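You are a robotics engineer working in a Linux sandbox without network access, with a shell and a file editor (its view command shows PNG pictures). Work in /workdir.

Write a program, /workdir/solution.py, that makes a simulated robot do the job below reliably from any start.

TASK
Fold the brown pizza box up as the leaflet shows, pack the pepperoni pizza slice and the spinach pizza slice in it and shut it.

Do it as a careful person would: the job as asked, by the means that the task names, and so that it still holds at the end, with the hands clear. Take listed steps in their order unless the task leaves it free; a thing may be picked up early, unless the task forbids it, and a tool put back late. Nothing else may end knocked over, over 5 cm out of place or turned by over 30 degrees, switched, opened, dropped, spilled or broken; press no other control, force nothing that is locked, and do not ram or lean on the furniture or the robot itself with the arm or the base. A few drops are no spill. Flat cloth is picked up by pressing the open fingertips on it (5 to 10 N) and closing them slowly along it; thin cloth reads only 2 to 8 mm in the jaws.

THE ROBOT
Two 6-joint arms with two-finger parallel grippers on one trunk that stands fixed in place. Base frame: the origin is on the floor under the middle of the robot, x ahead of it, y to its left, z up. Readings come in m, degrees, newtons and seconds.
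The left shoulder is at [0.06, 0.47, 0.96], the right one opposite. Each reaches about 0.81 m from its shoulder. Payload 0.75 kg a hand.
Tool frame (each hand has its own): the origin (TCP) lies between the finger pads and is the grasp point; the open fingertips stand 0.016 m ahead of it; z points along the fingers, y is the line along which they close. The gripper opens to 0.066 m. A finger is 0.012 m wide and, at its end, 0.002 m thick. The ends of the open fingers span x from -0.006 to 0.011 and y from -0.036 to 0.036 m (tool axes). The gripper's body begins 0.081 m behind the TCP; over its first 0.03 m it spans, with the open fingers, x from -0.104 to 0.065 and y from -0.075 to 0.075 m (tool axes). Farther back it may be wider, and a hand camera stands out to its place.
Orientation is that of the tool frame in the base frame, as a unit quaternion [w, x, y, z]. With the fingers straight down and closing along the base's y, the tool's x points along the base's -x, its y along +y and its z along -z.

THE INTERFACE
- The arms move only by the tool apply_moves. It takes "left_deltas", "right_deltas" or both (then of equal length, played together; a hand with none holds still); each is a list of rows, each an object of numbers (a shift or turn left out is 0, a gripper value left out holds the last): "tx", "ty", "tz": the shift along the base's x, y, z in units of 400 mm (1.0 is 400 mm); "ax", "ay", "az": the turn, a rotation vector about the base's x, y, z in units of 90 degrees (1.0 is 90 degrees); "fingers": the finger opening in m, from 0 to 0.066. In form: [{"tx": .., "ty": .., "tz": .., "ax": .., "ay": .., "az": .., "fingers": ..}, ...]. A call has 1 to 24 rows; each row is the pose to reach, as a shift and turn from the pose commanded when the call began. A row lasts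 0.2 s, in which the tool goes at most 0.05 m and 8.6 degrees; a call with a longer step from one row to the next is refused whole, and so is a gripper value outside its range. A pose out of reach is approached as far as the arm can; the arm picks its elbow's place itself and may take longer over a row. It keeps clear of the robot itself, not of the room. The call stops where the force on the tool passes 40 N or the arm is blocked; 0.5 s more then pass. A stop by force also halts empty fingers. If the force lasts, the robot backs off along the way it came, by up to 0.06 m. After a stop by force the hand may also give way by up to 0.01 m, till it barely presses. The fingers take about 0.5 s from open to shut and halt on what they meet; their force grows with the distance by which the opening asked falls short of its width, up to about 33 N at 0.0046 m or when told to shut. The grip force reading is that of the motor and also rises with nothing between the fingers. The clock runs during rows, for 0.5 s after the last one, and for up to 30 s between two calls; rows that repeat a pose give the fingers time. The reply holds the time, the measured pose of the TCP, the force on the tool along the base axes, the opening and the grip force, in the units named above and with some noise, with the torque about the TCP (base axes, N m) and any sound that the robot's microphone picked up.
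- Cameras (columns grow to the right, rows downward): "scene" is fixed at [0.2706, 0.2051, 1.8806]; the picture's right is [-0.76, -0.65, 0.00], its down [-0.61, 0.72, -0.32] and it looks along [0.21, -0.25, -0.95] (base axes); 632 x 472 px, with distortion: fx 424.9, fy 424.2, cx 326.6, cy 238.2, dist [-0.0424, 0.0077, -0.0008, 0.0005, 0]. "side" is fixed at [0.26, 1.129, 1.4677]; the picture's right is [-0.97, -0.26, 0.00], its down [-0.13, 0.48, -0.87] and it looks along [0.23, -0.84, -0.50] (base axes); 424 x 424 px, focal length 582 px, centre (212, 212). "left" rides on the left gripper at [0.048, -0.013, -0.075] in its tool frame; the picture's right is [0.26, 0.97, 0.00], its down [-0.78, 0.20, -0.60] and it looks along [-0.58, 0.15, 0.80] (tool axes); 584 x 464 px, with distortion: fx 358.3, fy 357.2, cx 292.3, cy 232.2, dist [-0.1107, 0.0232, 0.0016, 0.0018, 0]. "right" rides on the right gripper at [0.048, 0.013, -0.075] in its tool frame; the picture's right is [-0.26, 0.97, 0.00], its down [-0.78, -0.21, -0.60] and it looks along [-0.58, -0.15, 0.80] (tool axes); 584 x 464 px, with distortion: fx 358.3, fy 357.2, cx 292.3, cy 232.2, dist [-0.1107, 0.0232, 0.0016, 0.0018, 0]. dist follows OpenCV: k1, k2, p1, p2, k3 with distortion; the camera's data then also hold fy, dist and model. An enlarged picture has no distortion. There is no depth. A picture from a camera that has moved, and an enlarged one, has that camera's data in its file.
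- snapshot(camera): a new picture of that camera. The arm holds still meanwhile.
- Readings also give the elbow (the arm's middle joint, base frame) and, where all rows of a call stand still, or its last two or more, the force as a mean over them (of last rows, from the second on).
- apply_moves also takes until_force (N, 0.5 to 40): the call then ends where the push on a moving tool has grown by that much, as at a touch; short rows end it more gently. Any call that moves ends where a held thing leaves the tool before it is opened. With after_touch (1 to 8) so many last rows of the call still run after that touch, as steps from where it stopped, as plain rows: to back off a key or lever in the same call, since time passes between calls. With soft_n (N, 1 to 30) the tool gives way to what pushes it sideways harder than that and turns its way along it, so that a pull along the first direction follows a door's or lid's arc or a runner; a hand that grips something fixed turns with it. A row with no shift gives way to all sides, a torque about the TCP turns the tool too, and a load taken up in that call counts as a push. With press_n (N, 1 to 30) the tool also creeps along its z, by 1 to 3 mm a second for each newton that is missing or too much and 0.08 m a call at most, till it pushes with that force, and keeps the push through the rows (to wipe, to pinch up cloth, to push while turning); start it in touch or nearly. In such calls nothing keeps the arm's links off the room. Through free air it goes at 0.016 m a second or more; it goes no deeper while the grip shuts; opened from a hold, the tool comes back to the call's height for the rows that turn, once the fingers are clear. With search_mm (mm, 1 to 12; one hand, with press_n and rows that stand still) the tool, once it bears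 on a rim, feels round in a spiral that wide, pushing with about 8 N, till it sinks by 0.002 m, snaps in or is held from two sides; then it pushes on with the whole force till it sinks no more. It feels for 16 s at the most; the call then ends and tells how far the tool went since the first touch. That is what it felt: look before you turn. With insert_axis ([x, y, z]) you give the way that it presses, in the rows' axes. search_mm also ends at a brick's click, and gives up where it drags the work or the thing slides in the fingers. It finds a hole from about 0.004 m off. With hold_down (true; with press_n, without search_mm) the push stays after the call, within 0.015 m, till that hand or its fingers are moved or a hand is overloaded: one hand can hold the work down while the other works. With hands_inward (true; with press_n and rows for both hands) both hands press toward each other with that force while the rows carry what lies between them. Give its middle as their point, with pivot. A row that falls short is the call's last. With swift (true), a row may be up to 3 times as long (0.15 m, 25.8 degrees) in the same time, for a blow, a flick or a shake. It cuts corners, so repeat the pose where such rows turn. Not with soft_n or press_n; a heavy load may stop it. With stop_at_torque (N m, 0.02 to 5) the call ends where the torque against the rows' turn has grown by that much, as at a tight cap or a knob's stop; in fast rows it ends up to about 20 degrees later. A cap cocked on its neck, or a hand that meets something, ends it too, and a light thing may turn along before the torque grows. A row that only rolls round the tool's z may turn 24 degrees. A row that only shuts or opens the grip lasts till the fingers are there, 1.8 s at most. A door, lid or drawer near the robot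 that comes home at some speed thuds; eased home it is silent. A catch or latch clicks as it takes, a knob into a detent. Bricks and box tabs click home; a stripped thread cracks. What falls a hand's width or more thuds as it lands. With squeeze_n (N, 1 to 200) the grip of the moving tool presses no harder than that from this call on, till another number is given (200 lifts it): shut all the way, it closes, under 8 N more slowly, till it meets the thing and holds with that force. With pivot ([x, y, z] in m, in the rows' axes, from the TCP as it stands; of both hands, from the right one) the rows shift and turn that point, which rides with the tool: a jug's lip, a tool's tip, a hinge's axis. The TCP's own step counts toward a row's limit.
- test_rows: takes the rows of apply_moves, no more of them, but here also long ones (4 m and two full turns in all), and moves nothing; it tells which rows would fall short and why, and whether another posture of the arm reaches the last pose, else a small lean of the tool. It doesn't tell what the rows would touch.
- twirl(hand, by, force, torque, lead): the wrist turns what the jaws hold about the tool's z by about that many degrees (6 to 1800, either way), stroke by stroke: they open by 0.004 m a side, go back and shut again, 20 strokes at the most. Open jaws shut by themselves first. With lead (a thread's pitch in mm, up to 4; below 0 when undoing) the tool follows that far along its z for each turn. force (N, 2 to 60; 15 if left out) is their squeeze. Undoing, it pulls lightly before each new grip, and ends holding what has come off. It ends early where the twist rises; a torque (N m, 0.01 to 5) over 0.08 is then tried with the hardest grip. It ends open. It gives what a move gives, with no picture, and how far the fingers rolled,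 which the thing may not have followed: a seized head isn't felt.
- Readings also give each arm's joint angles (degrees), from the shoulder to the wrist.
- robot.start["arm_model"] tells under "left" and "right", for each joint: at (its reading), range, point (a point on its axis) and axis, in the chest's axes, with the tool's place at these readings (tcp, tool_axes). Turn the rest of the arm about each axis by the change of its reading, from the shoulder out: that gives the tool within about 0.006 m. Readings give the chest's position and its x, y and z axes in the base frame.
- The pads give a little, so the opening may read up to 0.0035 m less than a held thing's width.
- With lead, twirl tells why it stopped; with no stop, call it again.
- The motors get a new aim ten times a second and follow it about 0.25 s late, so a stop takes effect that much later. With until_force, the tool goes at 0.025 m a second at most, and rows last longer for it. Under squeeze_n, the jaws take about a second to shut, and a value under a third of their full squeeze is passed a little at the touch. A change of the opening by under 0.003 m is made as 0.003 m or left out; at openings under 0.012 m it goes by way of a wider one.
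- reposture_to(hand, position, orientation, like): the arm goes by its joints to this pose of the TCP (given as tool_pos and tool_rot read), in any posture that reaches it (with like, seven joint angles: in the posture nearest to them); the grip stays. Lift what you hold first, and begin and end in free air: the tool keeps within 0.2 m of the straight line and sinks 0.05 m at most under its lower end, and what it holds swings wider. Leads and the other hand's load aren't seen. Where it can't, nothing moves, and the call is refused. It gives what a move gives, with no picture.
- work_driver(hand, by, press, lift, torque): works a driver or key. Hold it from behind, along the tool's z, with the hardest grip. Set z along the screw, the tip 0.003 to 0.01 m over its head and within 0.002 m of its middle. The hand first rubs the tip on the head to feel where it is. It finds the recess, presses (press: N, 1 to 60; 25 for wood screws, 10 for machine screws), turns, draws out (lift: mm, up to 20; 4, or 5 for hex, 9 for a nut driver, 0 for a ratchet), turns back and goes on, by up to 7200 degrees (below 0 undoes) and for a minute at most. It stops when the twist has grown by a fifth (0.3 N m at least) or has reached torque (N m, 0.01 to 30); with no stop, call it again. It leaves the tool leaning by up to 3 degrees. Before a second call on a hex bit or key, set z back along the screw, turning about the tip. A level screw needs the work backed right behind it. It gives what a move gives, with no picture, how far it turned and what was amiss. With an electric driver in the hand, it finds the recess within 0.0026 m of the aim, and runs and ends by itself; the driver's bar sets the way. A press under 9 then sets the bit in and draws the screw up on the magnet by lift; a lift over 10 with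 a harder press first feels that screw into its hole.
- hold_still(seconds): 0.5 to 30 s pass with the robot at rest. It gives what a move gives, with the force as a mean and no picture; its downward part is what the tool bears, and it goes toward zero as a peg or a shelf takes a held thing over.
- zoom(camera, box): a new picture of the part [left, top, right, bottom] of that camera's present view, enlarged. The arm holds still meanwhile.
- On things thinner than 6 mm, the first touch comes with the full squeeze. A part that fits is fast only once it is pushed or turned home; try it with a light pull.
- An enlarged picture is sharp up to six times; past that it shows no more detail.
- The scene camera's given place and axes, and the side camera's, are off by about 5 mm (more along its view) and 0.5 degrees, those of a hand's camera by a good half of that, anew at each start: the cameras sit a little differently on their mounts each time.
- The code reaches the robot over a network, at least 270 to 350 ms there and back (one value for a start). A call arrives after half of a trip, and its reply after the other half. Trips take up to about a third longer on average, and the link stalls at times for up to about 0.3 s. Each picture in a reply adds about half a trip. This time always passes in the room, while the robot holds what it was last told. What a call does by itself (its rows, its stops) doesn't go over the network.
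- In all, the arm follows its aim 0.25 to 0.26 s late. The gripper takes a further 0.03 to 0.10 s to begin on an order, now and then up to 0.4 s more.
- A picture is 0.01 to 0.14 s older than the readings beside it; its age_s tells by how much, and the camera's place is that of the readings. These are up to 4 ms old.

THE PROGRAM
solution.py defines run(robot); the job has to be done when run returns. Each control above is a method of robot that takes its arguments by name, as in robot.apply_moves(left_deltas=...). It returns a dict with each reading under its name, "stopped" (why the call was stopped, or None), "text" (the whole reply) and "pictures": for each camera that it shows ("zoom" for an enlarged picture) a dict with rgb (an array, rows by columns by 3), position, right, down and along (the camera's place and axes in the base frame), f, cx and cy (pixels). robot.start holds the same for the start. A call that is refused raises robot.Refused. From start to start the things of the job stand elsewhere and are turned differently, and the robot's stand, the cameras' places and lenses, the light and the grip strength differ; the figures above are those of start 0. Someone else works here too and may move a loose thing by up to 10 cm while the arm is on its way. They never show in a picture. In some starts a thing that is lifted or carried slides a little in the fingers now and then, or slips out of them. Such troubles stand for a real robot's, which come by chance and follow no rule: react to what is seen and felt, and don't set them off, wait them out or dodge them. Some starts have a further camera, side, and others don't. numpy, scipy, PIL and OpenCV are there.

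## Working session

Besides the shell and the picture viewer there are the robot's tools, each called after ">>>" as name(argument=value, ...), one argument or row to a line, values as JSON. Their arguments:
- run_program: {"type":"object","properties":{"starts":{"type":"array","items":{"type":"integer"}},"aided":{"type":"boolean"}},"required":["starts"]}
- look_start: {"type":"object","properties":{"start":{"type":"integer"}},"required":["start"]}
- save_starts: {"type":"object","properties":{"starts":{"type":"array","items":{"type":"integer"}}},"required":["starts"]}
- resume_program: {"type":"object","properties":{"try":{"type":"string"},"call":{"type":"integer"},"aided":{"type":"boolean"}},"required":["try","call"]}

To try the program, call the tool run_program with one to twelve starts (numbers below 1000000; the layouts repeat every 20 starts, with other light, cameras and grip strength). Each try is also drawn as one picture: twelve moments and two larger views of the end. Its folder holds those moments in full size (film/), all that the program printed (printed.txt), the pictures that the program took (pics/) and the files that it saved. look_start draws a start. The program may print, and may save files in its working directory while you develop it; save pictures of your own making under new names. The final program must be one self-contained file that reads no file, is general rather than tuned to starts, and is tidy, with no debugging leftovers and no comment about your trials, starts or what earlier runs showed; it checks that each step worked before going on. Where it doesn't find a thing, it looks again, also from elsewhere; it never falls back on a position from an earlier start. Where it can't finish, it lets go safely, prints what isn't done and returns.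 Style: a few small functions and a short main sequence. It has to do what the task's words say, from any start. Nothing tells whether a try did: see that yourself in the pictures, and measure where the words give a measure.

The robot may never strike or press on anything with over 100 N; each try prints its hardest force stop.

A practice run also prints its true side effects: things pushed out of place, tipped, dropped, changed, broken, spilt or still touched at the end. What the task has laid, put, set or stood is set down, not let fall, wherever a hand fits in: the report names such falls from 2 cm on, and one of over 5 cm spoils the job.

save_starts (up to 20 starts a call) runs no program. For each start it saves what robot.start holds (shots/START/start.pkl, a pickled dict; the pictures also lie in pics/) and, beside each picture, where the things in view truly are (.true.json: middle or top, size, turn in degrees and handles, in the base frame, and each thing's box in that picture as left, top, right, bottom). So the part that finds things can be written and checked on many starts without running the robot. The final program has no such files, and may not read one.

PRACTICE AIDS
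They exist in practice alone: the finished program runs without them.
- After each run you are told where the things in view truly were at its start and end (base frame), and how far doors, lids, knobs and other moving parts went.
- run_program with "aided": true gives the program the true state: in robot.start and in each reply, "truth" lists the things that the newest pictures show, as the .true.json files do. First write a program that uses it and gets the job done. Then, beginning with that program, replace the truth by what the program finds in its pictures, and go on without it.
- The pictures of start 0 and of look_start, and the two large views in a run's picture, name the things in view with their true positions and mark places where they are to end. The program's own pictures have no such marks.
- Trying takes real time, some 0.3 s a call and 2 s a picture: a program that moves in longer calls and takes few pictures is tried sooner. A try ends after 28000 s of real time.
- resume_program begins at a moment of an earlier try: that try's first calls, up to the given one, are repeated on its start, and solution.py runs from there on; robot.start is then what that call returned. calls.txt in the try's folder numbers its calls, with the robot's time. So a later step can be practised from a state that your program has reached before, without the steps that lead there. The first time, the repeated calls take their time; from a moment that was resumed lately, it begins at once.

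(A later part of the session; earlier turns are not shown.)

```bash
cd /workdir && sed -n '/def follow/,/^    def /p;/def touch/,/^    def /p;/def reach/,/^    def /p' dev/lib.py; cat dev/e24.py | head -40; for r in 031 032 035 041 043 044 045; do echo "== $r"; cat $(find runs/${r}_* -name log.txt) | cut -c1-200 | sed -E 's/(left|right|front|back|wall|inner|lid|ear|side|wing|flap)/\1/g' | head -48 | cut -c1-150; done 2>/dev/null | head -230
```

```text
    def follow(s, hand, path, force, tag=None):
        """keeps to a path against a load, leaning on it as hard as needed but with no more than this force"""
        arm = s.arms[hand]; push = arm.push
        for pose in path:
            for _ in range(3):
                s.move(**{hand: pose[:3] + (push,)}, step=.004)
                push = push + .7 * arm.stiffness() @ arm.error()[:3]
                push *= force / max(force, np.linalg.norm(push))
                if np.linalg.norm(arm.error()[:3]) < .003: break
            if tag: tag(push)
    def travel(s, hand, pose, joints):
    def touch(s, hand, height, side=0, limit=.012):
        """lowers the fingertip onto a surface of known height and takes that as the measure of its own"""
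        arm = s.arms[hand]; lag = []
        while arm.goal[0][2] - arm.pos[2] + arm.tip(side)[2] > height - limit:
            s.move(**{hand: (arm.goal[0] - .003 * UP,)}, step=.0015)
            lag.append(-arm.error()[2])
            if lag[-1] - min(lag + [.001]) > .0025:
                print('touch', hand, (A(lag) * 1000).round(1), 'off', round((height - arm.tip(side)[2]) * 1000, 1))
                arm.correct((height - arm.tip(side)[2]) * UP)
                return
        raise Failed('felt no surface')
    def snap(s, cam): return s.call('snapshot', camera=cam)['pictures'][cam]
def raise_lid(b, box, hand='left'):
    def path(flip):
        def under(total):
            R, t = box.set(folds={'back wall': min(total, 89), 'lid': max(total - 89, 0)}).place('lid'); el = np.clip(total + 8, 55, 78)
            tool = lean(box, 90, el, False) @ Rz(90 - 90 * flip); depth = .03 * (total < el)
            return at(t + R @ A([109, -312 if depth else -283, -1.5]) / 1000 + depth * tool[:, 2], tool, .066, np.sign(tool[:, 1] @ Rz(box.yaw) @ A([0, -1, 0])))
        p, R, *rest = under(0); away = Rz(box.yaw) @ A([0, -.015, 0])
        return [(p + away - .09 * R[:, 2], R, *rest), (p + away - .003 * UP, R, *rest)], [under(a) for a in range(0, 136, 15)], [under(a) for a in (115, 95, 75, 60)]
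    paths = [path(1), path(-1)]
    approach, rising, back = paths[begin(b, hand, *(sum(p, []) for p in paths))]
    b.move(**{hand: approach}, step=.02); show(b); b.snap(hand)
    b.move(**{hand: rising[:3]}, step=.015); show(b); peek(b, box.point(0, -150, 80), .5)
    b.move(**{hand: rising[3:]}, step=.02, hold=15); show(b); peek(b, box.point(0, -100, 80), .5)
    b.move(**{hand: back}, step=.025); b.move(**{hand: lifted(back[-1], 0, .09)})

def crease(b, box, hand, panel, xy, directions, over, lids=({}, {})):
    """takes a panel of the raised lid by its faces and folds it"""
    def path(along, flip):
        def pose(f, a): return at(*box.set(folds={n: box.folds[n] + f * (v - box.folds[n]) for n, v in lids[0].items()}).hold(panel, a, xy, along, flip))
        return [pose(0, box.folds[panel])] + [pose(min(1, 2 * f), f * over) for f in np.linspace(.1, 1, 10)] + [pose(1 - f, over * (1 - .4 * f)) for f in (.33, .67, 1)]
    path = grasp(b, hand, 200, *(path(along, flip) for along in directions for flip in (1, -1)))
    b.move(**{hand: path[:10]}, degrees=6, step=.02, hold=15); show(b, 'bent'); peek(b, box.point(0, -150, 120), .4)
    b.move(**{hand: path[10:]}, degrees=6, step=.02); release(b, hand, .02); box.folds[panel] = .58 * over

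def run(robot):
    b,k=restore(robot,BLOB); box=Box(); box.__dict__=k['box']; box=box.set((.405,.054),-183,{'front wall':90,'wall top':88,'inner wall':92,'left side':89,'right side':89})
    press(b,'right',box.point(-10,10,3),lean(box,-90,55),.045,12)
    raise_lid(b,box); box.folds.update({'back wall':48,'lid':22}); look(b,box); save(b,'s10',box=box.__dict__)
    for side,j in (('left',1),('right',-1)):
        crease(b,box,'left',side+' lid wing',(j*107,-286),[(-j*s,1) for s in (.25,.45)],115); look(b,box)
    save(b,'s11',box=box.__dict__)
    crease(b,box,'left','lid flap',(35,-339),[(-s,1) for s in (0,.5,1)],120,({'back wall':25,'lid':8},)); look(b,box)
    let_go(b,'right'); park(b,'right'); park(b,'left'); look(b,box); save(b,'s12',box=box.__dict__)
== 031
cal right [-0.5 -3.9 -4.1 -2.3 -1.2 -0.2] [0.5 0.3 0.4 0.1 0.2 0.1] 168
cal left [ 2.2 -2.   0.1  0.3 -1.  -1.8] [0.6 0.4 0.9 0.1 0.1 0.1] 197
touch left [-0.8 -1.2 -1.   1.7] off 0.3
[12] drag l p[0.4396 0.2377 0.7592] err[-0.4  2.7  0.2] r[0.3 0.2 0.4] F[12.5 -4.6  2.6] w0.0405
[14]   ([0.444, 0.236, 0.742], 3.0, 0)
[15]   ([0.444, 0.236, 0.742], 3.0, 0)
posture left 0 0.39
[18]  l p[0.3166 0.1888 0.7845] err[ 0.3 -0.4  1.3] r[-0.2  0.3  0.2] F[ 0.5 -2.1  2.9] w0.0601
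[19]  l p[0.3408 0.1908 0.7385] err[ 0.2  0.3 -0.2] r[-0.   0.2  0.2] F[-1.6  4.8  5.9] w0.0601
[20] shut l p[0.3397 0.1897 0.759 ] err[ 0.5 -0.7  1.9] r[-0.3 -0.1  0.1] F[ 1.3 -3.9 -3.9] w0.0023
[27] bent l p[0.3888 0.1898 0.7702] err[-0.2 -3.2  7.2] r[-0.2 -0.3 -0.1] F[-12.3   4.7  13.6] w0.0029
[28]  ls=1.1 rbe=-12.1 rfe=-12.1 rs=140.4 ([0.44, 0.236, 0.741], 3.0, 0)
[32]  lbe=0.9 ls=1.1 rbe=-1.1 rfe=-1.1 rs=82.0 ([0.44, 0.238, 0.742], 3.0, 0)
[33]  lbe=0.9 ls=1.1 rbe=-1.1 rfe=-1.1 rs=82.0 ([0.44, 0.238, 0.742], 3.0, 0)
[38] down l p[0.3467 0.1832 0.7726] err[-0.   0.2 -1.1] r[0. 0. 0.] F[-1.7  1.2  2.2] w0.0559
[39] shut l p[0.3475 0.1842 0.7729] err[ 0.8  1.2 -0.8] r[ 0.3 -0.   0.1] F[ 1.9 -1.5  0.3] w0.0019
[41] slid l p[0.5316 0.2369 0.7736] err[-0.2  0.  -0.2] r[-0.   0.3  0.3] F[-11.8   6.2   2.4] w0.0021
[46]  lbe=0.9 llw=1.0 rbe=-1.1 ([0.439, 0.186, 0.742], 179.0, 0)
[47]  lbe=0.9 llw=1.0 rbe=-1.1 ([0.439, 0.186, 0.742], 179.0, 0)
SAVED s3 at call 47
posture left 0 -inf
== 032
posture left 0 0.56
[49]  l p[0.3123 0.1982 0.7822] err[-1.2  0.1 -0.3] r[ 0.1 -0.  -0.1] F[ 1.2 -2.6  3.5] w0.0659
[50]  l p[0.336  0.1989 0.7404] err[ 0.3  1.1 -0.4] r[0.3 0.1 0.1] F[ 1.3 -1.6  4. ] w0.0659
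[51] shut l p[0.3326 0.1968 0.7583] err[ 0.5 -1.   1.2] r[-0.1 -0.1 -0.3] F[ 1.5 -1.  -5.8] w0.0023
[58] bent l p[0.3814 0.193  0.7701] err[-0.6 -4.   7.1] r[-0.2 -0.3 -0.3] F[-12.7   5.7  15.1] w0.0029
[59]  lbe=-12.4 lfe=-12.4 llw=1.0 ls=140.5 rbe=-1.0 rfe=-1.0 rs=81.4 ([0.435, 0.184, 0.741], 178.0, 0)
[65]  lbe=-1.1 llw=1.0 ls=82.2 rbe=-1.0 rlw=0.8 ([0.387, 0.218, 0.741], 179.0, 0)
[66]  lbe=-1.1 llw=1.0 ls=82.2 rbe=-1.0 rlw=0.8 ([0.387, 0.218, 0.741], 179.0, 0)
SAVED s4 at call 66
[69] press r p[0.3131 0.0227 0.7485] err[-0.5 -1.2 -6.8] r[-0.6 -0.1  0. ] F[-3.4 -4.1  3.5] w0.0
[73] down l p[0.4791 0.0851 0.7823] err[ 0.7 -1.2 -1.6] r[0.  0.1 0. ] F[ 17.2 -15.3  -5.1] w0.0559
[74] shut l p[0.4778 0.0848 0.7836] err[-0.6 -1.5 -0.3] r[-0.   0.  -0.1] F[ 17.5 -15.5  -4.3] w0.0078
[76] bent l p[0.4612 0.1517 0.7866] err[-0.5 -3.9  2. ] r[-0.4 -0.1  1.9] F[-9.1  6.2  2.1] w0.0027
[77]  lbe=-1.1 lfe=-1.0 ls=81.9 rbe=-1.0 rfe=143.5 rlw=0.8 rs=70.0 ([0.394, 0.216, 0.75], 176.0, 10)
[85] down l p[0.4837 0.3464 0.7835] err[ 0.8  0.1 -0.5] r[-0.1  0.2  0.1] F[11.8 -2.2 -5.2] w0.0563
[86] shut l p[0.484  0.3466 0.7864] err[1.1 0.3 2.4] r[ 0.  -0.5  0.6] F[ 5.9 -1.  -0.1] w0.0021
[88] bent l p[0.4597 0.2804 0.7817] err[-4.2  2.7 -2.9] r[ 0.9  0.8 -7.4] F[-13.1   7.4   3.3] w0.0036
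[89]  fw=-2.3 iw=1.3 lbe=-1.0 lfe=-0.9 ls=81.6 rbe=139.7 rfe=81.9 rlw=0.8 rs=71.0 ([0.387, 0.217, 0.748], 179.0, 8)
[97] press r p[0.4559 0.0227 0.7571] err[2.3 1.2 1.8] r[ 0.5 -0.1 -0.2] F[-8.4 -8.3 12. ] w0.0
[102] down l p[0.2921 0.0906 0.7834] err[ 0.3  1.  -0.6] r[ 0.3  0.3 -0. ] F[-3.6  5.2  1.8] w0.0561
[103] shut l p[0.2943 0.0896 0.783 ] err[ 2.5  0.  -1. ] r[ 0.1 -0.5 -0.5] F[ 1.1 -1.2 -0.4] w0.0038
[105] bent l p[0.3133 0.1601 0.785 ] err[3.2 1.9 0.4] r[ 0.  -0.1  0.2] F[ 6.7 -6.8 -4.9] w0.0021
[106]  fw=-1.7 iw=0.9 lbe=-1.0 lfe=150.3 llw=0.9 ls=88.3 rbe=80.5 rfe=81.9 rs=73.5 ([0.381, 0.219, 0.742], -179.0, 0)
[114] down l p[0.2952 0.3503 0.7842] err[-0.4  0.7  0.3] r[-0.   0.3 -0.1] F[-6.1  3.4  2.2] w0.0561
[115] shut l p[0.2964 0.3497 0.784 ] err[0.8 0.1 0.1] r[ 0.1 -0.   0.1] F[-5.2  2.8  2.6] w0.0069
[117] bent l p[0.3138 0.2783 0.785 ] err[ 1.5 -2.1  0.4] r[-0.2 -0.5 -0.3] F[ 7.8 -7.2 -5.9] w0.0021
[118]  fw=-1.4 iw=0.9 lbe=153.1 lfe=85.8 llw=0.9 ls=85.9 rbe=80.4 rfe=81.8 rs=73.5 ([0.387, 0.219, 0.742], -180.0, 0)
[125]  fw=-0.7 lbe=87.6 lfe=85.8 llw=0.9 ls=82.5 rbe=80.4 rfe=81.8 rlw=0.7 rs=73.5 ([0.385, 0.218, 0.742], -179.0, 0)
[126]  fw=-0.7 lbe=87.6 lfe=85.8 llw=0.9 ls=82.5 rbe=80.4 rfe=81.8 rlw=0.7 rs=73.5 ([0.385, 0.218, 0.742], -179.0, 0)
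SAVED s5 at call 126
[130] press l p[0.3841 0.2732 0.7593] err[0.  0.3 1.1] r[-0.4 -0.   0.1] F[ 0.9 -0.4 21.2] w0.0454
posture right 0 0.68
[134]  r p[0.3213 0.0441 0.7507] err[1.3 1.3 1.1] r[0.2 0.  0.2] F[-3.9 -5.2  5.6] w0.0659
[135]  lbe=87.6 lfe=85.8 llw=0.9 ls=82.5 rbe=80.4 rfe=81.8 rs=73.5 ([0.385, 0.218, 0.741], -179.0, 0)
[136]  r p[0.3226 0.0618 0.8062] err[ 2.9 -0.4 -1.2] r[-0.3  0.2 -0.3] F[ 1.5 -0.6 -8.7] w0.0659
[137]  fw=21.4 iw=7.1 lbe=87.6 lfe=85.8 llw=0.9 ls=82.5 rbe=80.4 rfe=81.8 rs=73.5 wt=8.3 ([0.385, 0.218, 0.741], -179.0, 0)
[139]  l p[0.3842 0.2733 0.7592] err[0.1 0.4 1. ] r[-0.3 -0.1  0.2] F[-0.7  1.4 21.5] w0.0454
[139]  r p[0.3206 0.1382 0.8503] err[ 2.3 -1.2 -0.1] r[-0.3 -0.2 -0.2] F[ -6.9 -14.5   0.5] w0.0659
[140]  fw=90.0 iw=4.3 lbe=87.6 lfe=89.9 llw=0.9 ls=82.1 rbe=80.4 rfe=90.4 rs=73.5 wt=5.4 ([0.385, 0.218, 0.741], -179.0, 0)
[142] shoved l p[0.4061 0.1333 0.758 ] err[ 7.   8.4 -0.2] r[0.2 0.2 1.3] F[-4.7  7.3 19. ] w0.0451
[143]  fw=45.1 iw=0.8 lbe=87.1 lfe=85.0 llw=0.9 ls=81.9 rbe=79.9 rfe=80.9 rs=73.5 wt=0.6 ([0.407, 0.079, 0.741], -178.0, 0)
[144]  fw=45.1 iw=0.8 lbe=87.1 lfe=85.0 llw=0.9 ls=81.9 rbe=79.9 rfe=80.9 rs=73.5 wt=0.6 ([0.407, 0.079, 0.741], -178.0, 0)
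SAVED s6 at call 144
[147]  l p[0.406  0.1325 0.7582] err[ 6.9  7.6 -0. ] r[0.2 0.2 1.2] F[-2.4  6.6 18.7] w0.0451
[147]  r p[ 0.4138 -0.0558  0.8197] err[ 2.2 -2.9 -0.1] r[-0.3 -0.  -0.3] F[-8.4 -8.6  1.3] w0.0598
[148]  fw=90.5 iw=2.5 lbe=87.1 lfe=90.4 llw=0.9 ls=81.4 rbe=79.9 rfe=90.7 rs=73.5 wt=3.1 ([0.408, 0.079, 0.741], -178.0, 0)
[149] 0 r p[ 0.4166 -0.0345  0.8239] err[ 5.9 -5.7  0. ] r[-0.5 -0.  -0.5] F[ -8.6 -11.7   2.4] w0.0594
[150]  fw=96.7 iw=11.0 lbe=87.1 lfe=126.6 llw=0.9 ls=75.9 rbe=79.9 rfe=116.6 rs=72.7 wt=13.8 ([0.408, 0.078, 0.741], -178.0, 0)
== 035
[162] 2 0.066 r p[ 0.393  -0.0679  0.8178] err[1.6 0.5 1.6] r[ 0.2 -0.1  0. ] F[-8.1 -7.8  2.4] w0.0657
[163]  fw=84.1 iw=46.2 lbe=87.5 lfe=88.4 llw=0.8 ls=81.7 rbe=80.3 rfe=87.6 rs=73.5 wt=8.5 ([0.402, 0.053, 0.741], 175.0, 0)
[164] 3 0.066 r p[ 0.3933 -0.0552  0.8117] err[1.  2.4 4.2] r[ 0.6 -0.2  0. ] F[-6.5 -7.8  5.4] w0.0659
[165]  fw=90.7 iw=56.4 lbe=87.5 lfe=91.3 llw=0.8 ls=81.7 rbe=80.3 rfe=96.7 rs=74.7 wt=11.4 ([0.402, 0.053, 0.741], 175.0, 0)
[166] 4 0.060 r p[ 0.3931 -0.049   0.8096] err[0.4 4.3 6.7] r[ 0.8 -0.5 -0. ] F[-6.4 -7.   7.8] w0.0603
[167]  fw=92.0 iw=63.8 lbe=87.5 lfe=102.4 llw=0.8 ls=81.5 rbe=80.3 rfe=99.8 rs=76.2 wt=13.0 ([0.402, 0.053, 0.741], 175.0, 0)
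[168] 5 0.047 r p[ 0.3928 -0.0408  0.8067] err[-0.4  6.9  9.4] r[ 1.1 -0.5  0.2] F[-4.1 -4.5  7.9] w0.0475
[169]  fw=92.1 iw=73.0 lbe=87.5 lfe=103.4 llw=0.8 ls=81.2 rbe=80.3 rfe=103.2 rs=78.5 wt=15.7 ([0.402, 0.053, 0.741], 175.0, 0)
[170] 6 0.034 r p[ 0.3927 -0.0336  0.8043] err[-1.   8.5 13. ] r[ 1.2 -0.8  0.5] F[-8.9 -9.4 12.6] w0.0342
[171]  fw=92.0 iw=82.3 lbe=87.5 lfe=101.5 llw=0.8 ls=81.3 rbe=80.3 rfe=103.7 rs=81.7 wt=16.2 ([0.402, 0.053, 0.741], 175.0, 0)
[172] 7 0.024 r p[ 0.3926 -0.0325  0.8031] err[-1.4  5.8 18. ] r[ 1.  -0.3  0.4] F[-13.9 -15.8  21.2] w0.0275
[173]  fw=91.4 iw=93.2 lbe=87.5 lfe=98.6 llw=0.8 ls=82.3 rbe=80.3 rfe=100.7 rs=83.0 wt=11.1 ([0.402, 0.053, 0.741], 175.0, 0)
[174] 8 0.019 r p[ 0.3931 -0.0325  0.8018] err[-0.9  5.9 22.2] r[ 1.4 -0.5  0.2] F[-15.2 -18.5  24.9] w0.0254
[175]  fw=91.1 iw=103.7 lbe=87.5 lfe=96.0 llw=0.8 ls=83.1 rbe=80.3 rfe=98.1 rs=84.1 wt=6.5 ([0.403, 0.054, 0.741], 175.0, 0)
[176] 9 0.013 r p[ 0.3964 -0.0367  0.7946] err[ 2.4  1.7 20.2] r[ 0.9 -0.5 -0.1] F[-10.7 -13.   27.3] w0.0164
[177]  fw=90.5 iw=124.6 lbe=87.5 lfe=90.2 llw=0.8 ls=85.5 rbe=80.3 rfe=90.2 rs=85.7 wt=17.2 ([0.403, 0.055, 0.741], 176.0, 0)
[179] pinched l p[0.4084 0.1156 0.7578] err[ 2.1  2.  -0.4] r[-0.1  0.2  1.4] F[ 1.2  1.4 16.5] w0.0451
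[179] pinched r p[ 0.3967 -0.0376  0.7929] err[ 2.7  0.8 18.5] r[ 0.7 -0.5 -0.4] F[-12.6 -15.4  25.6] w0.0137
[180]  fw=90.5 iw=127.1 lbe=87.5 lfe=90.0 llw=0.8 ls=86.4 rbe=80.3 rfe=90.0 rs=86.4 wt=23.9 ([0.404, 0.055, 0.741], 176.0, 0)
[182]  fw=90.4 iw=126.6 lbe=87.5 lfe=89.8 llw=0.8 ls=86.4 rbe=80.3 rfe=89.8 rs=86.3 wt=19.9 ([0.404, 0.055, 0.741], 176.0, 0)
[187]  fw=52.8 iw=74.7 lbe=87.4 lfe=85.9 llw=0.8 ls=82.5 rbe=80.3 rfe=82.1 rs=82.3 wt=9.0 ([0.403, 0.055, 0.741], 176.0, 0)
[188]  fw=52.8 iw=74.7 lbe=87.4 lfe=85.9 llw=0.8 ls=82.5 rbe=80.3 rfe=82.1 rs=82.3 wt=9.0 ([0.403, 0.055, 0.741], 176.0, 0)
SAVED s8 at call 188
== 041
posture right 0 0.72
[147] 0 0.013 r p[ 0.3812 -0.0463  0.799 ] err[ 1.6 -2.2 -1.8] r[-0.2  0.1 -0.1] F[-7.2 -9.7  0.6] w0.013
[148]  fw=81.4 iw=4.7 lbe=87.6 lfe=87.9 llw=0.9 ls=82.1 rbe=80.4 rfe=86.7 rs=73.5 wt=5.6 ([0.4, 0.054, 0.741], 174.0, 0)
[149] 0 0.013 r p[ 0.3743 -0.0927  0.7707] err[-0.2  0.4  0.5] r[-0.1 -0.1  0.2] F[0.2 1.1 3.6] w0.0128
[150]  fw=34.5 iw=1.4 lbe=87.6 lfe=85.9 llw=0.9 ls=82.1 rbe=80.4 rfe=82.1 rs=73.5 wt=1.4 ([0.4, 0.054, 0.741], 174.0, 0)
[153] [-0.5 -3.7 -1.1] 0.013 r p[ 0.3732 -0.0915  0.7698] err[-1.3  1.6  0.3] r[ 0.2  0.1 -0.4] F[3.2 5.9 5.4] w0.0145
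[154]  fw=28.6 iw=8.6 lbe=87.6 lfe=85.9 llw=0.9 ls=82.1 rbe=80.4 rfe=82.1 rs=73.5 wt=10.1 ([0.4, 0.053, 0.741], 174.0, 0)
[157] [ 2.6 -3.8 -2.6] 0.013 r p[ 0.3716 -0.0884  0.7701] err[-3.2  1.5 -1.6] r[-0.   0.1  0.1] F[-3.7  3.1  4.8] w0.0141
[158]  fw=23.7 iw=13.0 lbe=87.6 lfe=85.9 llw=0.9 ls=82.1 rbe=80.4 rfe=82.1 rs=73.5 wt=31.7 ([0.401, 0.053, 0.741], 174.0, 0)
[159] [ 3.4 -3.4 -3. ] 0.013 r p[ 0.373  -0.0849  0.7726] err[-2.3  0.5 -0.1] r[ 0.   0.3 -0.2] F[-10.   -4.1   5.4] w0.0141
[160]  fw=23.4 iw=12.0 lbe=87.6 lfe=85.8 llw=0.9 ls=82.1 rbe=80.4 rfe=82.1 rs=73.5 wt=51.9 ([0.401, 0.053, 0.741], 175.0, 0)
STOP 161 stopped in row 1 (right hand): the held thing left the tool; the commanded pose is now the measured one
[164] [-0.6 -0.9 -9.4] 0.013 r p[ 0.3844 -0.0859  0.7746] err[ 8.6 -5.1  2.7] r[ 0.2 -0.7 -0.1] F[-1.1 -3.3  7.5] w0.013
[165]  fw=25.2 iw=10.1 lbe=86.7 lfe=85.7 llw=0.9 ls=82.1 rbe=80.3 rfe=81.9 rs=73.5 wt=64.3 ([0.405, 0.053, 0.741], 177.0, 0)
[166] 0 0.013 r p[ 0.3842 -0.0863  0.7738] err[ 8.4 -5.5  1.9] r[ 0.2 -0.7 -0.2] F[1.7 0.2 6.2] w0.0128
[167]  fw=23.9 iw=10.1 lbe=86.7 lfe=85.7 llw=0.9 ls=82.1 rbe=80.3 rfe=81.9 rs=73.5 wt=65.7 ([0.405, 0.053, 0.741], 177.0, 0)
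[171] 0 0.020 r p[ 0.3809 -0.0561  0.8576] err[3.  4.3 8.7] r[ 1.  -0.7  0.1] F[ 1.4  3.1 -5.8] w0.0199
[172]  fw=44.2 iw=1.5 lbe=86.6 lfe=85.7 llw=0.8 ls=82.1 rbe=80.3 rfe=81.9 rs=73.5 wt=36.4 ([0.404, 0.053, 0.741], 177.0, 0)
SAVED s7 at call 172
[177] [ 0.2  0.7 -0.8] 0.066 r p[ 0.3953 -0.0548  0.8148] err[ 1.4 -1.1  1. ] r[ 0.1 -0.3  0.1] F[-7.6 -8.2  3.4] w0.0657
[178]  fw=91.0 iw=3.9 lbe=86.5 lfe=97.0 llw=0.8 ls=81.8 rbe=80.3 rfe=103.5 rs=74.8 wt=47.8 ([0.404, 0.053, 0.741], 177.0, 0)
[181] [-0.6  2.4 -1.5] 0.066 r p[ 0.3979 -0.0449  0.8087] err[ 3.  -1.   0.5] r[ 0.1 -0.2 -0. ] F[-2.3 -7.   4.8] w0.0657
[182]  fw=91.5 iw=11.0 lbe=86.5 lfe=99.9 llw=0.8 ls=82.5 rbe=80.3 rfe=107.4 rs=78.6 wt=56.2 ([0.405, 0.054, 0.741], 177.0, 0)
[185] [-1.5  2.5 -3. ] 0.066 r p[ 0.3969 -0.0404  0.8023] err[1.7 1.  0.8] r[ 0.5  0.1 -0.5] F[ 3.  -0.9  8.7] w0.0659
[186]  fw=91.4 iw=20.6 lbe=86.5 lfe=100.1 llw=0.8 ls=83.6 rbe=80.3 rfe=109.2 rs=81.7 wt=59.6 ([0.405, 0.054, 0.741], 177.0, 0)
[188] [-1.8  2.3 -4.5] 0.066 r p[ 0.3965 -0.0394  0.7968] err[1.2 1.  1.8] r[ 0.1  0.  -0.3] F[-0.8 -4.3  9. ] w0.0659
[189]  fw=91.2 iw=30.0 lbe=86.5 lfe=100.0 llw=0.8 ls=84.5 rbe=80.3 rfe=109.9 rs=84.7 wt=61.2 ([0.405, 0.054, 0.741], 177.0, 0)
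[191] [-2.3  0.3 -3.8] 0.059 r p[ 0.3939 -0.0356  0.7897] err[-1.7  1.9 -1.5] r[-0.1 -0.  -0.4] F[3.5 1.6 6.5] w0.0594
[192]  fw=89.7 iw=36.4 lbe=86.5 lfe=93.8 llw=0.8 ls=87.3 rbe=80.3 rfe=93.7 rs=87.3 wt=74.4 ([0.405, 0.054, 0.741], 177.0, 0)
[195] [-0.7 -1.1 -1.9] 0.052 r p[ 0.3918 -0.0327  0.7872] err[-4.   2.6 -0.6] r[-0.2  0.2  0.4] F[ 2.3  5.1 -2.9] w0.0525
[196]  fw=88.2 iw=32.4 lbe=86.5 lfe=91.5 llw=0.8 ls=88.1 rbe=80.3 rfe=91.4 rs=88.1 wt=81.0 ([0.405, 0.054, 0.741], 177.0, 0)
[199] [ 1.1 -1.7 -1.3] 0.044 r p[ 0.3936 -0.0316  0.7829] err[-2.4  2.1 -1. ] r[ 0.  -0.1  0.4] F[-3.1 -0.4  1. ] w0.0447
[200]  fw=86.9 iw=32.4 lbe=86.5 lfe=89.4 llw=0.8 ls=89.0 rbe=80.3 rfe=89.4 rs=89.0 wt=89.5 ([0.405, 0.054, 0.741], 177.0, 0)
STOP 201 stopped in row 2 (right hand): the held thing left the tool; the commanded pose is now the measured one
[203] [ 0.5 -2.1 -2.6] 0.036 r p[ 0.3981 -0.0327  0.7794] err[2.1 0.6 0.5] r[ 0.4 -0.8  0. ] F[5.4 7.7 2.3] w0.0349
[204]  fw=88.0 iw=36.3 lbe=86.5 lfe=89.8 llw=0.8 ls=90.0 rbe=80.3 rfe=89.7 rs=90.0 wt=96.5 ([0.406, 0.054, 0.741], 178.0, 0)
[207] [  2.1   1.2 -10.5] 0.029 r p[ 0.3986 -0.0339  0.7781] err[2.6 0.2 3.7] r[ 0.6 -0.5  0. ] F[-4.9 -5.5  8.8] w0.0298
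[208]  fw=88.3 iw=43.4 lbe=86.5 lfe=89.6 llw=0.8 ls=90.0 rbe=80.3 rfe=89.5 rs=90.0 wt=97.4 ([0.406, 0.055, 0.741], 178.0, 0)
STOP 209 stopped in row 2 (right hand): the held thing left the tool; the commanded pose is now the measured one
[210] [  1.2   0.5 -10.1] 0.023 r p[ 0.3982 -0.0357  0.7711] err[2.4 0.1 0.6] r[ 0.3 -0.6  0. ] F[-5.9 -5.9  5.3] w0.0233
[211]  fw=88.7 iw=60.2 lbe=86.5 lfe=89.5 llw=0.8 ls=90.0 rbe=80.2 rfe=89.5 rs=90.0 wt=97.0 ([0.406, 0.055, 0.741], 178.0, 0)
[214] [ -0.5  -1.7 -12.4] 0.018 r p[ 0.3973 -0.0359  0.7709] err[1.8 2.2 3.3] r[ 0.7 -0.5  0.3] F[-1.9  1.1  8.2] w0.021
[215]  fw=88.7 iw=63.9 lbe=86.5 lfe=89.5 llw=0.8 ls=89.9 rbe=80.2 rfe=89.5 rs=89.9 wt=95.6 ([0.406, 0.055, 0.741], 178.0, 0)
[218] [ -0.5  -2.2 -13.8] 0.011 r p[ 0.3958 -0.0376  0.7708] err[0.5 3.  4.7] r[ 0.7 -0.5  0.2] F[ 0.8  4.  14.1] w0.0189
[219]  fw=88.6 iw=74.5 lbe=86.5 lfe=89.5 llw=0.8 ls=89.7 rbe=80.2 rfe=89.5 rs=89.7 wt=88.3 ([0.405, 0.054, 0.741], 177.0, 0)
[221] 0 0.000 r p[ 0.3955 -0.0381  0.7708] err[0.2 2.5 4.7] r[ 0.5 -0.4  0.2] F[ 6.6 10.3 15.4] w0.0185
[222]  fw=88.6 iw=77.8 lbe=86.5 lfe=89.5 llw=0.8 ls=89.6 rbe=80.2 rfe=89.5 rs=89.6 wt=86.1 ([0.404, 0.053, 0.741], 177.0, 0)
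SAVED s8 at call 222
== 043
TEXT 227 ['heard: click, click']
[227] press r p[ 0.4085 -0.0376  0.8057] err[-1.6 -0.2 -3.3] r[-0.1  0.1  0.1] F[3.9 5.2 9. ] w0.0504
[228] 8 r p[ 0.408  -0.0391  0.8058] err[-2.1 -1.7 -3.2] r[-0.5  0.2  0.1] F[-5.7 -7.3  4.1] w0.0504
[229]  fw=89.5 iw=98.2 lbe=86.4 ls=88.7 rbe=80.0 rfe=89.6 rs=88.7 wt=80.8 ([0.405, 0.055, 0.742], 177.0, 0)
[230] 14 r p[ 0.408  -0.0393  0.8056] err[-2.1 -1.9 -3.4] r[-0.5  0.4  0.1] F[-5.3 -5.8  8. ] w0.0504
[231]  fw=89.4 iw=98.1 lbe=86.4 ls=88.8 rbe=80.0 rfe=89.6 rs=88.8 wt=80.9 ([0.405, 0.055, 0.742], 177.0, 0)
[232] 20 r p[ 0.408  -0.0391  0.8055] err[-2.1 -1.7 -3.5] r[-0.4  0.3  0.1] F[ 1.8  1.3 14.4] w0.0504
[233]  fw=89.5 iw=97.6 lbe=86.4 ls=88.8 rbe=80.0 rfe=89.6 rs=88.8 wt=81.4 ([0.405, 0.055, 0.742], 177.0, 0)
[234] 26 r p[ 0.4079 -0.0397  0.8049] err[-2.2 -2.3 -4.1] r[-0.5  0.4  0.1] F[ 0.5  1.6 19.9] w0.0504
[235]  bw=-1.0 fw=89.4 iw=93.6 lbe=86.4 ls=88.9 rbe=80.0 rfe=89.6 rs=88.9 wt=85.5 ([0.405, 0.055, 0.743], 177.0, 1)
[236] 0 r p[ 0.4108 -0.0364  0.8112] err[0.7 1.  2.2] r[ 0.2 -0.   0. ] F[ 4.4  5.1 -3.8] w0.0504
[237]  fw=89.4 iw=92.9 lbe=86.4 ls=89.0 rbe=80.0 rfe=89.6 rlw=0.6 rs=89.0 wt=86.2 ([0.405, 0.054, 0.742], 177.0, 0)
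[240]  llw=0.8 ([0.405, 0.054, 0.742], 177.0, 0)
SAVED s9 at call 240
== 044
[243] press r p[0.4171 0.0374 0.762 ] err[3.1 3.1 5.9] r[ 0.7 -0.5  0.1] F[ 0.8 -1.6 22.8] w0.0454
[245]  l p[0.3107 0.3512 0.7437] err[-0.7  0.  -0.8] r[0.2 0.2 0.1] F[-5.  -0.1  4.8] w0.0659
[245]  r p[0.4171 0.0375 0.762 ] err[3.1 3.2 5.9] r[ 0.9 -0.5  0. ] F[ 1.1 -1.5 22.7] w0.0454
[247]  l p[0.3087 0.3088 0.8546] err[-0.5  0.6 -0.7] r[0.1 0.5 0.3] F[-1.   0.1 -8. ] w0.0659
[247]  r p[0.4172 0.0375 0.762 ] err[3.2 3.2 5.9] r[ 0.9 -0.6  0. ] F[ 0.3 -1.5 22.2] w0.0454
[248]  bw=18.3 fw=89.4 iw=92.9 lbe=86.4 llw=0.8 ls=89.0 l=13.3 rbe=80.0 rlw=0.6 rs=89.0 wt=86.2 ([0.406, 0.057, 0.741], 177.0, 0)
[250]  l p[0.2955 0.0307 0.9115] err[ 0.8 -0.9  0.6] r[ 0.  -0.1  0.2] F[-3.8  7.7 -0.1] w0.0659
[250]  r p[0.4174 0.0376 0.762 ] err[3.4 3.3 5.9] r[ 0.9 -0.6 -0.2] F[-2.  -1.4 22. ] w0.0454
[251]  bw=2.3 fw=89.4 iw=92.9 lbe=86.3 llw=1.4 ls=89.0 l=19.6 rbe=80.6 rlw=0.6 rs=88.9 wt=86.2 ([0.406, 0.057, 0.741], 177.0, 0)
[254]  bw=2.3 fw=89.4 iw=92.9 lbe=86.3 llw=1.4 ls=89.0 l=19.6 rbe=80.6 rlw=0.6 rs=88.9 wt=86.2 ([0.407, 0.057, 0.741], 177.0, 0)
[255]  bw=2.3 fw=89.4 iw=92.9 lbe=86.3 lfe=89.6 llw=1.4 ls=89.0 l=19.6 rbe=80.6 rfe=89.6 rs=89.0 wt=86.2 ([0.407, 0.057, 0.741], 177.0, 0)
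SAVED s10 at call 255
[259] down l p[0.3117 0.3531 0.802 ] err[ 0.2  0.8 -0.4] r[-0.   0.4  0.2] F[2.1 1.7 3.8] w0.0556
[260] shut l p[0.3117 0.3528 0.8016] err[ 0.2  0.5 -0.8] r[ 0.2 -0.1  0.1] F[3.7 0.7 0.4] w0.0019
[262] bent l p[0.3466 0.3423 0.8221] err[ 2.  -0.5  0.4] r[-0.6 -1.6 -0.9] F[-1.4 -2.1  2.6] w0.0021
[262] bent r p[0.4163 0.0386 0.7617] err[2.3 4.3 5.6] r[ 1.  -0.8  0.1] F[-0.3 -1.2 21.8] w0.0454
[263]  fw=89.4 iw=92.9 lbe=86.3 llw=111.7 ls=89.0 l=17.6 rbe=80.5 rfe=89.6 rs=89.0 wt=86.2 ([0.405, 0.058, 0.741], 178.0, 0)
[267]  bw=1.5 fw=89.4 iw=92.9 lbe=86.3 llw=63.4 ls=89.0 l=17.6 rbe=80.5 rlw=0.6 rs=89.0 wt=86.2 ([0.405, 0.058, 0.741], 178.0, 0)
[268]  bw=1.5 fw=89.4 iw=92.9 lbe=86.3 lfe=89.6 llw=63.4 ls=89.0 rbe=80.5 rfe=89.6 rs=89.0 wt=86.2 ([0.405, 0.058, 0.741], 178.0, 0)
[273] down l p[0.5254 0.3467 0.7922] err[-0.6 -0.  -2.1] r[0.1 0.1 0. ] F[15.1  1.9 -8.6] w0.0559
[274] shut l p[0.5256 0.3459 0.7935] err[-0.4 -0.8 -0.8] r[-0.2  0.  -0. ] F[8.5 0.  0.4] w0.0019
[276] bent l p[0.4938 0.3445 0.8116] err[ 1.5  3.5 -2.6] r[-0.   2.2  2.2] F[10.5  1.8 -8.4] w0.0019
[276] bent r p[0.4149 0.0397 0.7621] err[0.9 5.4 6. ] r[ 1.  -0.6  0.3] F[-1.7 -0.9 22. ] w0.0456
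[277]  fw=89.4 iw=92.9 lbe=86.3 lfe=89.6 ls=89.0 l=9.7 lf=-10.9 rbe=80.5 rfe=89.6 rlw=111.0 rs=89.0 wt=86.2 ([0.404, 0.059, 0.741], 179.0, 0)
[281]  bw=4.0 fw=89.4 iw=92.9 lbe=86.3 lfe=89.6 ls=89.0 l=12.9 lf=-1.4 rbe=80.5 rlw=63.1 rs=89.0 wt=86.2 ([0.404, 0.059, 0.741], 179.0, 0)
[282]  bw=4.0 fw=89.4 iw=92.9 lbe=86.3 lfe=89.6 ls=89.0 lf=-1.4 rbe=80.5 rfe=89.6 rlw=63.1 rs=89.0 wt=86.2 ([0.404, 0.059, 0.741], 179.0, 0)
SAVED s11 at call 282
[287] down l p[0.375  0.4059 0.8047] err[-0.1  0.4 -0.6] r[0.2 0.3 0.2] F[2.6 2.5 1.8] w0.0559
[288] shut l p[0.3748 0.4056 0.8046] err[-0.3  0.1 -0.7] r[ 0.  -0.1  0.1] F[-0.2  1.1  2.2] w0.0019
[290] bent l p[0.3727 0.327  0.8727] err[-1.  -1.5 -1.1] r[ 0.1 -0.4  0. ] F[-4.   3.4  0.4] w0.0019
[290] bent r p[0.416  0.0398 0.7618] err[2.  5.5 5.7] r[ 1.1 -0.5 -0.5] F[-1.   0.3 20.5] w0.0456
[291]  bw=6.7 fw=89.4 iw=92.9 lbe=86.3 llw=63.4 ls=89.0 l=30.4 lf=114.0 rbe=80.5 rfe=89.6 rs=89.0 wt=86.2 ([0.405, 0.06, 0.741], 178.0, 0)
[295]  bw=1.5 fw=89.4 iw=92.9 lbe=86.3 llw=63.4 ls=89.0 l=15.5 lf=64.2 rbe=80.5 rfe=89.6 rs=89.0 wt=86.2 ([0.405, 0.06, 0.741], 178.0, 0)
[296]  bw=1.5 fw=89.4 iw=92.9 lbe=86.3 lfe=89.6 llw=63.4 ls=89.0 lf=64.2 rbe=80.5 rfe=89.6 rs=89.0 wt=86.2 ([0.405, 0.06, 0.741], 178.0, 0)
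[301]  llw=63.4 l=15.6 lf=64.2 rlw=63.1 ([0.403, 0.057, 0.741], 178.0, 0)
[302]  llw=63.4 l=15.6 lf=64.2 rlw=63.1 ([0.403, 0.057, 0.741], 178.0, 0)
SAVED s12 at call 302
== 045
[243] press r p[ 0.4161 -0.0449  0.8093] err[1.4 2.8 4.4] r[ 0.5 -0.9  0.9] F[-7.  -6.5 20.7] w0.0603
[247] down l p[0.4671 0.1494 0.7842] err[-0.  -1.2 -1. ] r[0.1 0.1 0.2] F[ 14.  -10.6  -4.5] w0.0561
[248] shut l p[0.4662 0.1493 0.7844] err[-0.9 -1.3 -0.8] r[-0.1 -0.   0.1] F[ 9.4 -7.  -4.3] w0.0073
[250] bent l p[0.4924 0.1091 0.7839] err[-0.9  2.1 -0.3] r[ 0.5  0.1 -2.7] F[-15.2  13.7   3.9] w0.0036
[251]  fw=90.1 iw=92.8 lbe=86.3 llw=0.8 ls=89.1 rbe=157.6 rfe=89.7 rlw=0.6 rs=89.0 wt=86.3 ([0.408, 0.057, 0.741], 176.0, 0)
[255]  fw=90.2 iw=92.8 lbe=86.3 llw=0.8 ls=89.1 rbe=92.8 rlw=0.6 rs=89.3 wt=86.3 ([0.407, 0.057, 0.741], 177.0, 0)
[256]  fw=90.2 iw=92.8 lbe=86.3 lfe=90.1 ls=89.1 rbe=92.8 rfe=89.7 rlw=0.6 rs=89.3 wt=86.3 ([0.407, 0.057, 0.741], 177.0, 0)
[259]  l p[0.3124 0.3548 0.7445] err[-1.   0.6  0. ] r[0.1 0.4 0.2] F[-4.5  0.7  5.6] w0.0657
[259]  r p[ 0.4169 -0.0444  0.8091] err[2.2 3.3 4.2] r[ 0.4 -1.1  1.5] F[-1.9 -2.1 20.8] w0.0603
[261]  l p[0.3113 0.3128 0.8549] err[ 0.1  1.6 -0.4] r[0.2 0.2 0.4] F[-1.5  1.4 -7.9] w0.0659
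[261]  r p[ 0.4172 -0.0451  0.809 ] err[2.5 2.6 4.1] r[ 0.4 -1.   1.4] F[-2.8 -3.4 23.4] w0.0598
[262]  bw=16.4 fw=90.6 iw=92.8 lbe=86.3 llw=0.8 ls=89.1 l=13.0 rbe=92.8 rlw=0.6 rs=89.3 wt=86.3 ([0.407, 0.057, 0.743], 177.0, 1)
[264]  bw=46.3 fw=90.5 iw=92.8 lbe=86.3 llw=1.2 ls=89.1 l=13.5 rbe=92.8 rlw=0.6 rs=89.3 wt=86.3 ([0.407, 0.057, 0.743], 177.0, 1)
[266]  l p[0.2997 0.0356 0.9121] err[3.  1.  1.2] r[ 0.1 -0.1  0.5] F[-3.5  5.7  2.3] w0.0659
[266]  r p[ 0.4175 -0.0453  0.809 ] err[2.8 2.4 4.1] r[ 0.3 -1.1  1.3] F[-1.6 -1.6 21.1] w0.0603
[267]  bw=90.6 fw=90.4 iw=92.8 lbe=90.1 llw=3.9 ls=89.1 l=42.3 lf=-4.7 rbe=92.8 rlw=0.6 rs=89.2 wt=86.3 ([0.407, 0.056, 0.743], 177.0, 1)
[270]  bw=40.9 fw=90.1 iw=92.7 lbe=87.6 llw=1.5 ls=89.1 l=19.2 lf=-1.1 rbe=92.8 rlw=0.6 rs=89.2 wt=86.4 ([0.407, 0.057, 0.741], 177.0, 0)
[271]  fw=90.1 iw=92.7 lbe=87.6 lfe=89.7 llw=1.5 ls=89.1 l=19.2 lf=-1.1 rbe=92.8 rfe=89.7 rs=89.2 wt=86.4 ([0.407, 0.057, 0.741], 177.0, 0)
SAVED s10 at call 271
[275] down l p[0.3083 0.2732 0.91  ] err[1.  0.1 0.8] r[-0.3 -0.3  0.4] F[2.8 0.  5.3] w0.0561
[276] shut l p[0.3066 0.2732 0.9083] err[-0.7  0.1 -0.9] r[ 0.   0.1 -0.1] F[ 0.  -1.2  0.2] w0.0019
[278] bent l p[0.3406 0.2528 0.9202] err[ 0.7 -0.6  0.7] r[-0.2 -0.2 -1.1] F[-6.   3.1 -0.2] w0.0019
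[278] bent r p[ 0.4176 -0.0447  0.8089] err[2.9 3.  4. ] r[ 0.3 -1.5  1.4] F[-0.9 -1.3 19.4] w0.0605
[279]  bw=39.1 fw=89.8 iw=92.7 lbe=87.6 llw=113.2 ls=89.1 l=19.7 lf=-1.1 rbe=92.7 rlw=0.6 rs=89.2 wt=86.5 ([0.407, 0.056, 0.742], 178.0, 0)
[283]  bw=38.9 fw=89.6 iw=92.6 lbe=87.6 llw=64.4 ls=89.1 l=18.7 lf=-1.0 rbe=92.7 rlw=0.6 rs=89.2 wt=86.5 ([0.407, 0.057, 0.741], 178.0, 0)
[284]  fw=89.6 iw=92.6 lbe=87.6 lfe=89.6 llw=64.4 ls=89.1 l=18.7 lf=-1.0 rbe=92.7 rfe=89.6 rs=89.2 wt=86.5 ([0.407, 0.057, 0.741], 178.0, 0)
[288] down l p[0.5267 0.2711 0.906 ] err[1.3 0.2 1.8] r[-0.3 -0.2  0.2] F[ 3.  -0.1  4.3] w0.0559
[289] shut l p[0.5265 0.2723 0.9035] err[ 1.1  1.4 -0.7] r[ 0.1 -0.2  0.2] F[4.3 0.4 4.6] w0.0019
[291] bent l p[0.4939 0.257  0.9163] err[2.6 2.8 0.8] r[-0.2  0.1  1.7] F[13.8 -3.3 -1.9] w0.0019
[291] bent r p[ 0.4178 -0.0448  0.8087] err[3.1 2.9 3.8] r[ 0.3 -1.6  1.7] F[-1.2 -2.2 20.9] w0.0603
[292]  bw=40.1 fw=89.4 iw=92.6 llw=64.4 ls=89.0 l=16.1 lf=-13.7 rbe=92.7 rfe=89.6 rlw=112.3 rs=89.2 wt=86.5 ([0.406, 0.057, 0.742], 178.0, 1)
[296]  bw=40.8 fw=89.4 iw=92.6 lbe=87.6 ls=89.0 l=15.4 lf=-1.4 rbe=92.7 rfe=89.6 rlw=64.2 rs=89.2 wt=86.6 ([0.406, 0.057, 0.741], 178.0, 0)
```

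```bash
cd /workdir && cat dev/an16.py | head -70; cat dev/an17.py | head -60; cat dev/an18.py | head -50
```

```text
exec(open('/workdir/dev/off2.py').read())
def hview(arm,r):
    v=View(r['pic']); p,R,_=arm.chain(r['joints']); v.mount=r['joints'],R.T@(v.p-p),R.T@v.R; place_camera(arm,v); return v
def cal(arm,rs,box):
    arm.flaws=np.zeros(17); sights=[]
    for r in rs:
        v=hview(arm,r); shown=box
        if len(sights)<2: shown=refine(v,search(v,box,.06,range(-9,10,3)),reaches=(16,12))[0]
        fit_flaws(arm,sights+[(v,box,shown)],12); sights.append((v,box,box))
        for reach in (8,4): sh=fit_flaws(arm,sights,reach)
    sh=fit_flaws(arm,sights,2); return sights,sh
for d in sys.argv[1:]:
    D=pickle.load(open(f'/workdir/runs/{d}/cal.pkl','rb')); F=pickle.load(open(f'/workdir/pics/fit_{d}.pkl','rb')); true=Box(*F['c'][:2],angle_of(F['B'])[2])
    v=View(D['scene']); box,sh=refine(v,search(v,true,.05,range(-4,5,2))); p0=v.p; p,Q=fit_scene_camera(v,box); print(d,sh,(p-p0)*1000,angle_of(Q),refine(v,box)[1],(box.point()-true.point())*1000,box.yaw-true.yaw)
    for h in ('right','left'):
        arm=Arm(h,D['start']); rs=[r for r in D['data'] if r['hand']==h and not r['board']]; t0=time.time()
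        rs.sort(key=lambda r: r['pic']['along'][2]); rs=rs[:18]
        S,sh=cal(arm,rs,true); ref=arm.flaws.copy(); print(h,ref.round(1),vec(*sh).round(2),round(time.time()-t0))
        res=np.concatenate([misses(v,b.solids(),edges(v,b,2)) for v,b,_ in S]); print('  res mean',res.mean().round(2),'sd',res.std().round(2))
        pickle.dump(ref,open(f'/workdir/pics/flaws_{d}_{h}.pkl','wb'))
        rng=np.random.default_rng(0); qs=[]
        while len(qs)<30:
            ps=Pose(vec(rng.uniform(.3,.5),rng.uniform(-.15,.1) if h=='right' else rng.uniform(.05,.35),.79),slanted(rng.uniform(0,360),rng.uniform(40,90),rng.uniform(0,360))); q=arm.posture([ps],[])[1]
            if q is not None: qs.append(q)
        def tips(f): arm.flaws=f; return vec(*[p+R[:,2]*TIP for q in qs for p,R,_ in [arm.true(q)]])
        for n in (5,8):
            out=[]
            for k in range(3):
                ix=np.sort(np.r_[rng.integers(4),4+rng.permutation(14)[:n-1]]); cal(arm,[rs[i] for i in ix],true); E=np.linalg.norm(tips(arm.flaws)-tips(ref),axis=1)*1000; out.append(f'{E.mean():.1f}/{E.max():.1f}')
            print('  ',n,out)
exec(open('/workdir/dev/an16.py').read().split('for d in sys')[0])
tiles=[]; ALL=[]
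for d in ('049_start12','050_start3','050_start9'):
    D=pickle.load(open(f'/workdir/runs/{d}/cal.pkl','rb')); F=pickle.load(open(f'/workdir/pics/fit_{d}.pkl','rb')); true=Box(*F['c'][:2],angle_of(F['B'])[2])
    for h in ('right','left'):
        arm=Arm(h,D['start']); arm.flaws=pickle.load(open(f'/workdir/pics/flaws_{d}_{h}.pkl','rb')); rs=[r for r in D['data'] if r['hand']==h and not r['board']]; rs.sort(key=lambda r: r['pic']['along'][2]); R=[]
        for i,r in enumerate(rs[:18]):
            v=hview(arm,r); f=edges(v,true,2.5); m=misses(v,true.solids(),f); P=f[0]@np.vstack(true.solids()); g=sample(v.green,f[2]+f[1]*6)
            R.append(np.c_[m,P[:,2]<.7415,g>.2,m*v.scale(P)])
            if d[-1]=='9' and h=='left' and i<4:
                im=draw(v,Box(0,9,0)) if 0 else np.ascontiguousarray(np.clip(np.moveaxis(v.rgb,0,2)-8,0,255).astype('u1')); im[v.robot>0,2]=110
                for p,e in zip(f[2],m): cv2.circle(im,tuple(p.round().astype(int)),2,(255,0,0) if e>.7 else (0,0,255) if e<-.7 else (0,255,0),-1)
                tiles.append(im)
        R=np.vstack(R); print(d,h,[(f'{k.sum()} {np.median(R[k,0]):.2f} {1.48*np.median(abs(R[k,0]-np.median(R[k,0]))):.2f}') for lo in (0,1) for gr in (1,0) for k in [(R[:,1]==lo)&(R[:,2]==gr)]])
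mont(tiles,2,584)
exec(open('/workdir/dev/off2.py').read())
ims=[]
for s in range(20):
    v=View(load(f'shots/{s}/pics/000_scene')); T=things(s); b=T['brown pizza box']; true=Box(*b['centre'][:2],b['yaw']%360-180)
    fit_scene_camera(v,refine(v,search(v,true,.03,range(-4,5,2)))[0]); box=refine(v,search(v,true,.03,range(-4,5,2)))[0]
    v.p=v.p+true.point()-box.point()
    xs=np.arange(.25,.8,.002); ys=np.arange(-.55,.6,.002); G=np.stack(np.meshgrid(xs,ys,indexing='ij')+[np.full((len(xs),len(ys)),TABLE)],-1) if 0 else np.dstack([*np.meshgrid(xs,ys,indexing='ij'),np.full((len(xs),len(ys)),TABLE)])
    U=v.project(G); im=np.dstack([sample(c,U) for c in v.rgb])-8; g=sample(v.green,U)
    m=cv2.erode((g>.25).astype('u1'),np.ones((9,1)),anchor=(0,0)); e=xs[m.argmax(0)]
    print(s,[round(float(np.median(e[(ys>a)&(ys<a+.1)])),3) for a in np.arange(-.45,.55,.1)],[ (t['centre'][:2],t['yaw']) for n,t in T.items() if 'slice' in n],[n for n in T if 'box' not in n and 'slice' not in n])
    im=np.ascontiguousarray(np.clip(im,0,255).astype('u1'))
    for x in (.35,.45,.7): im[int((x-.25)/.002)]=(255,0,255)
    im[:,int((-.15+.55)/.002)]=(255,0,255); ims.append(np.ascontiguousarray(im[::-1,::-1]))
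W=np.vstack([np.hstack(ims[i:i+4]) for i in range(0,20,4)]); cv2.imwrite('pics/m.png',cv2.resize(W,None,fx=.75,fy=.75,interpolation=cv2.INTER_AREA)[...,::-1])
```

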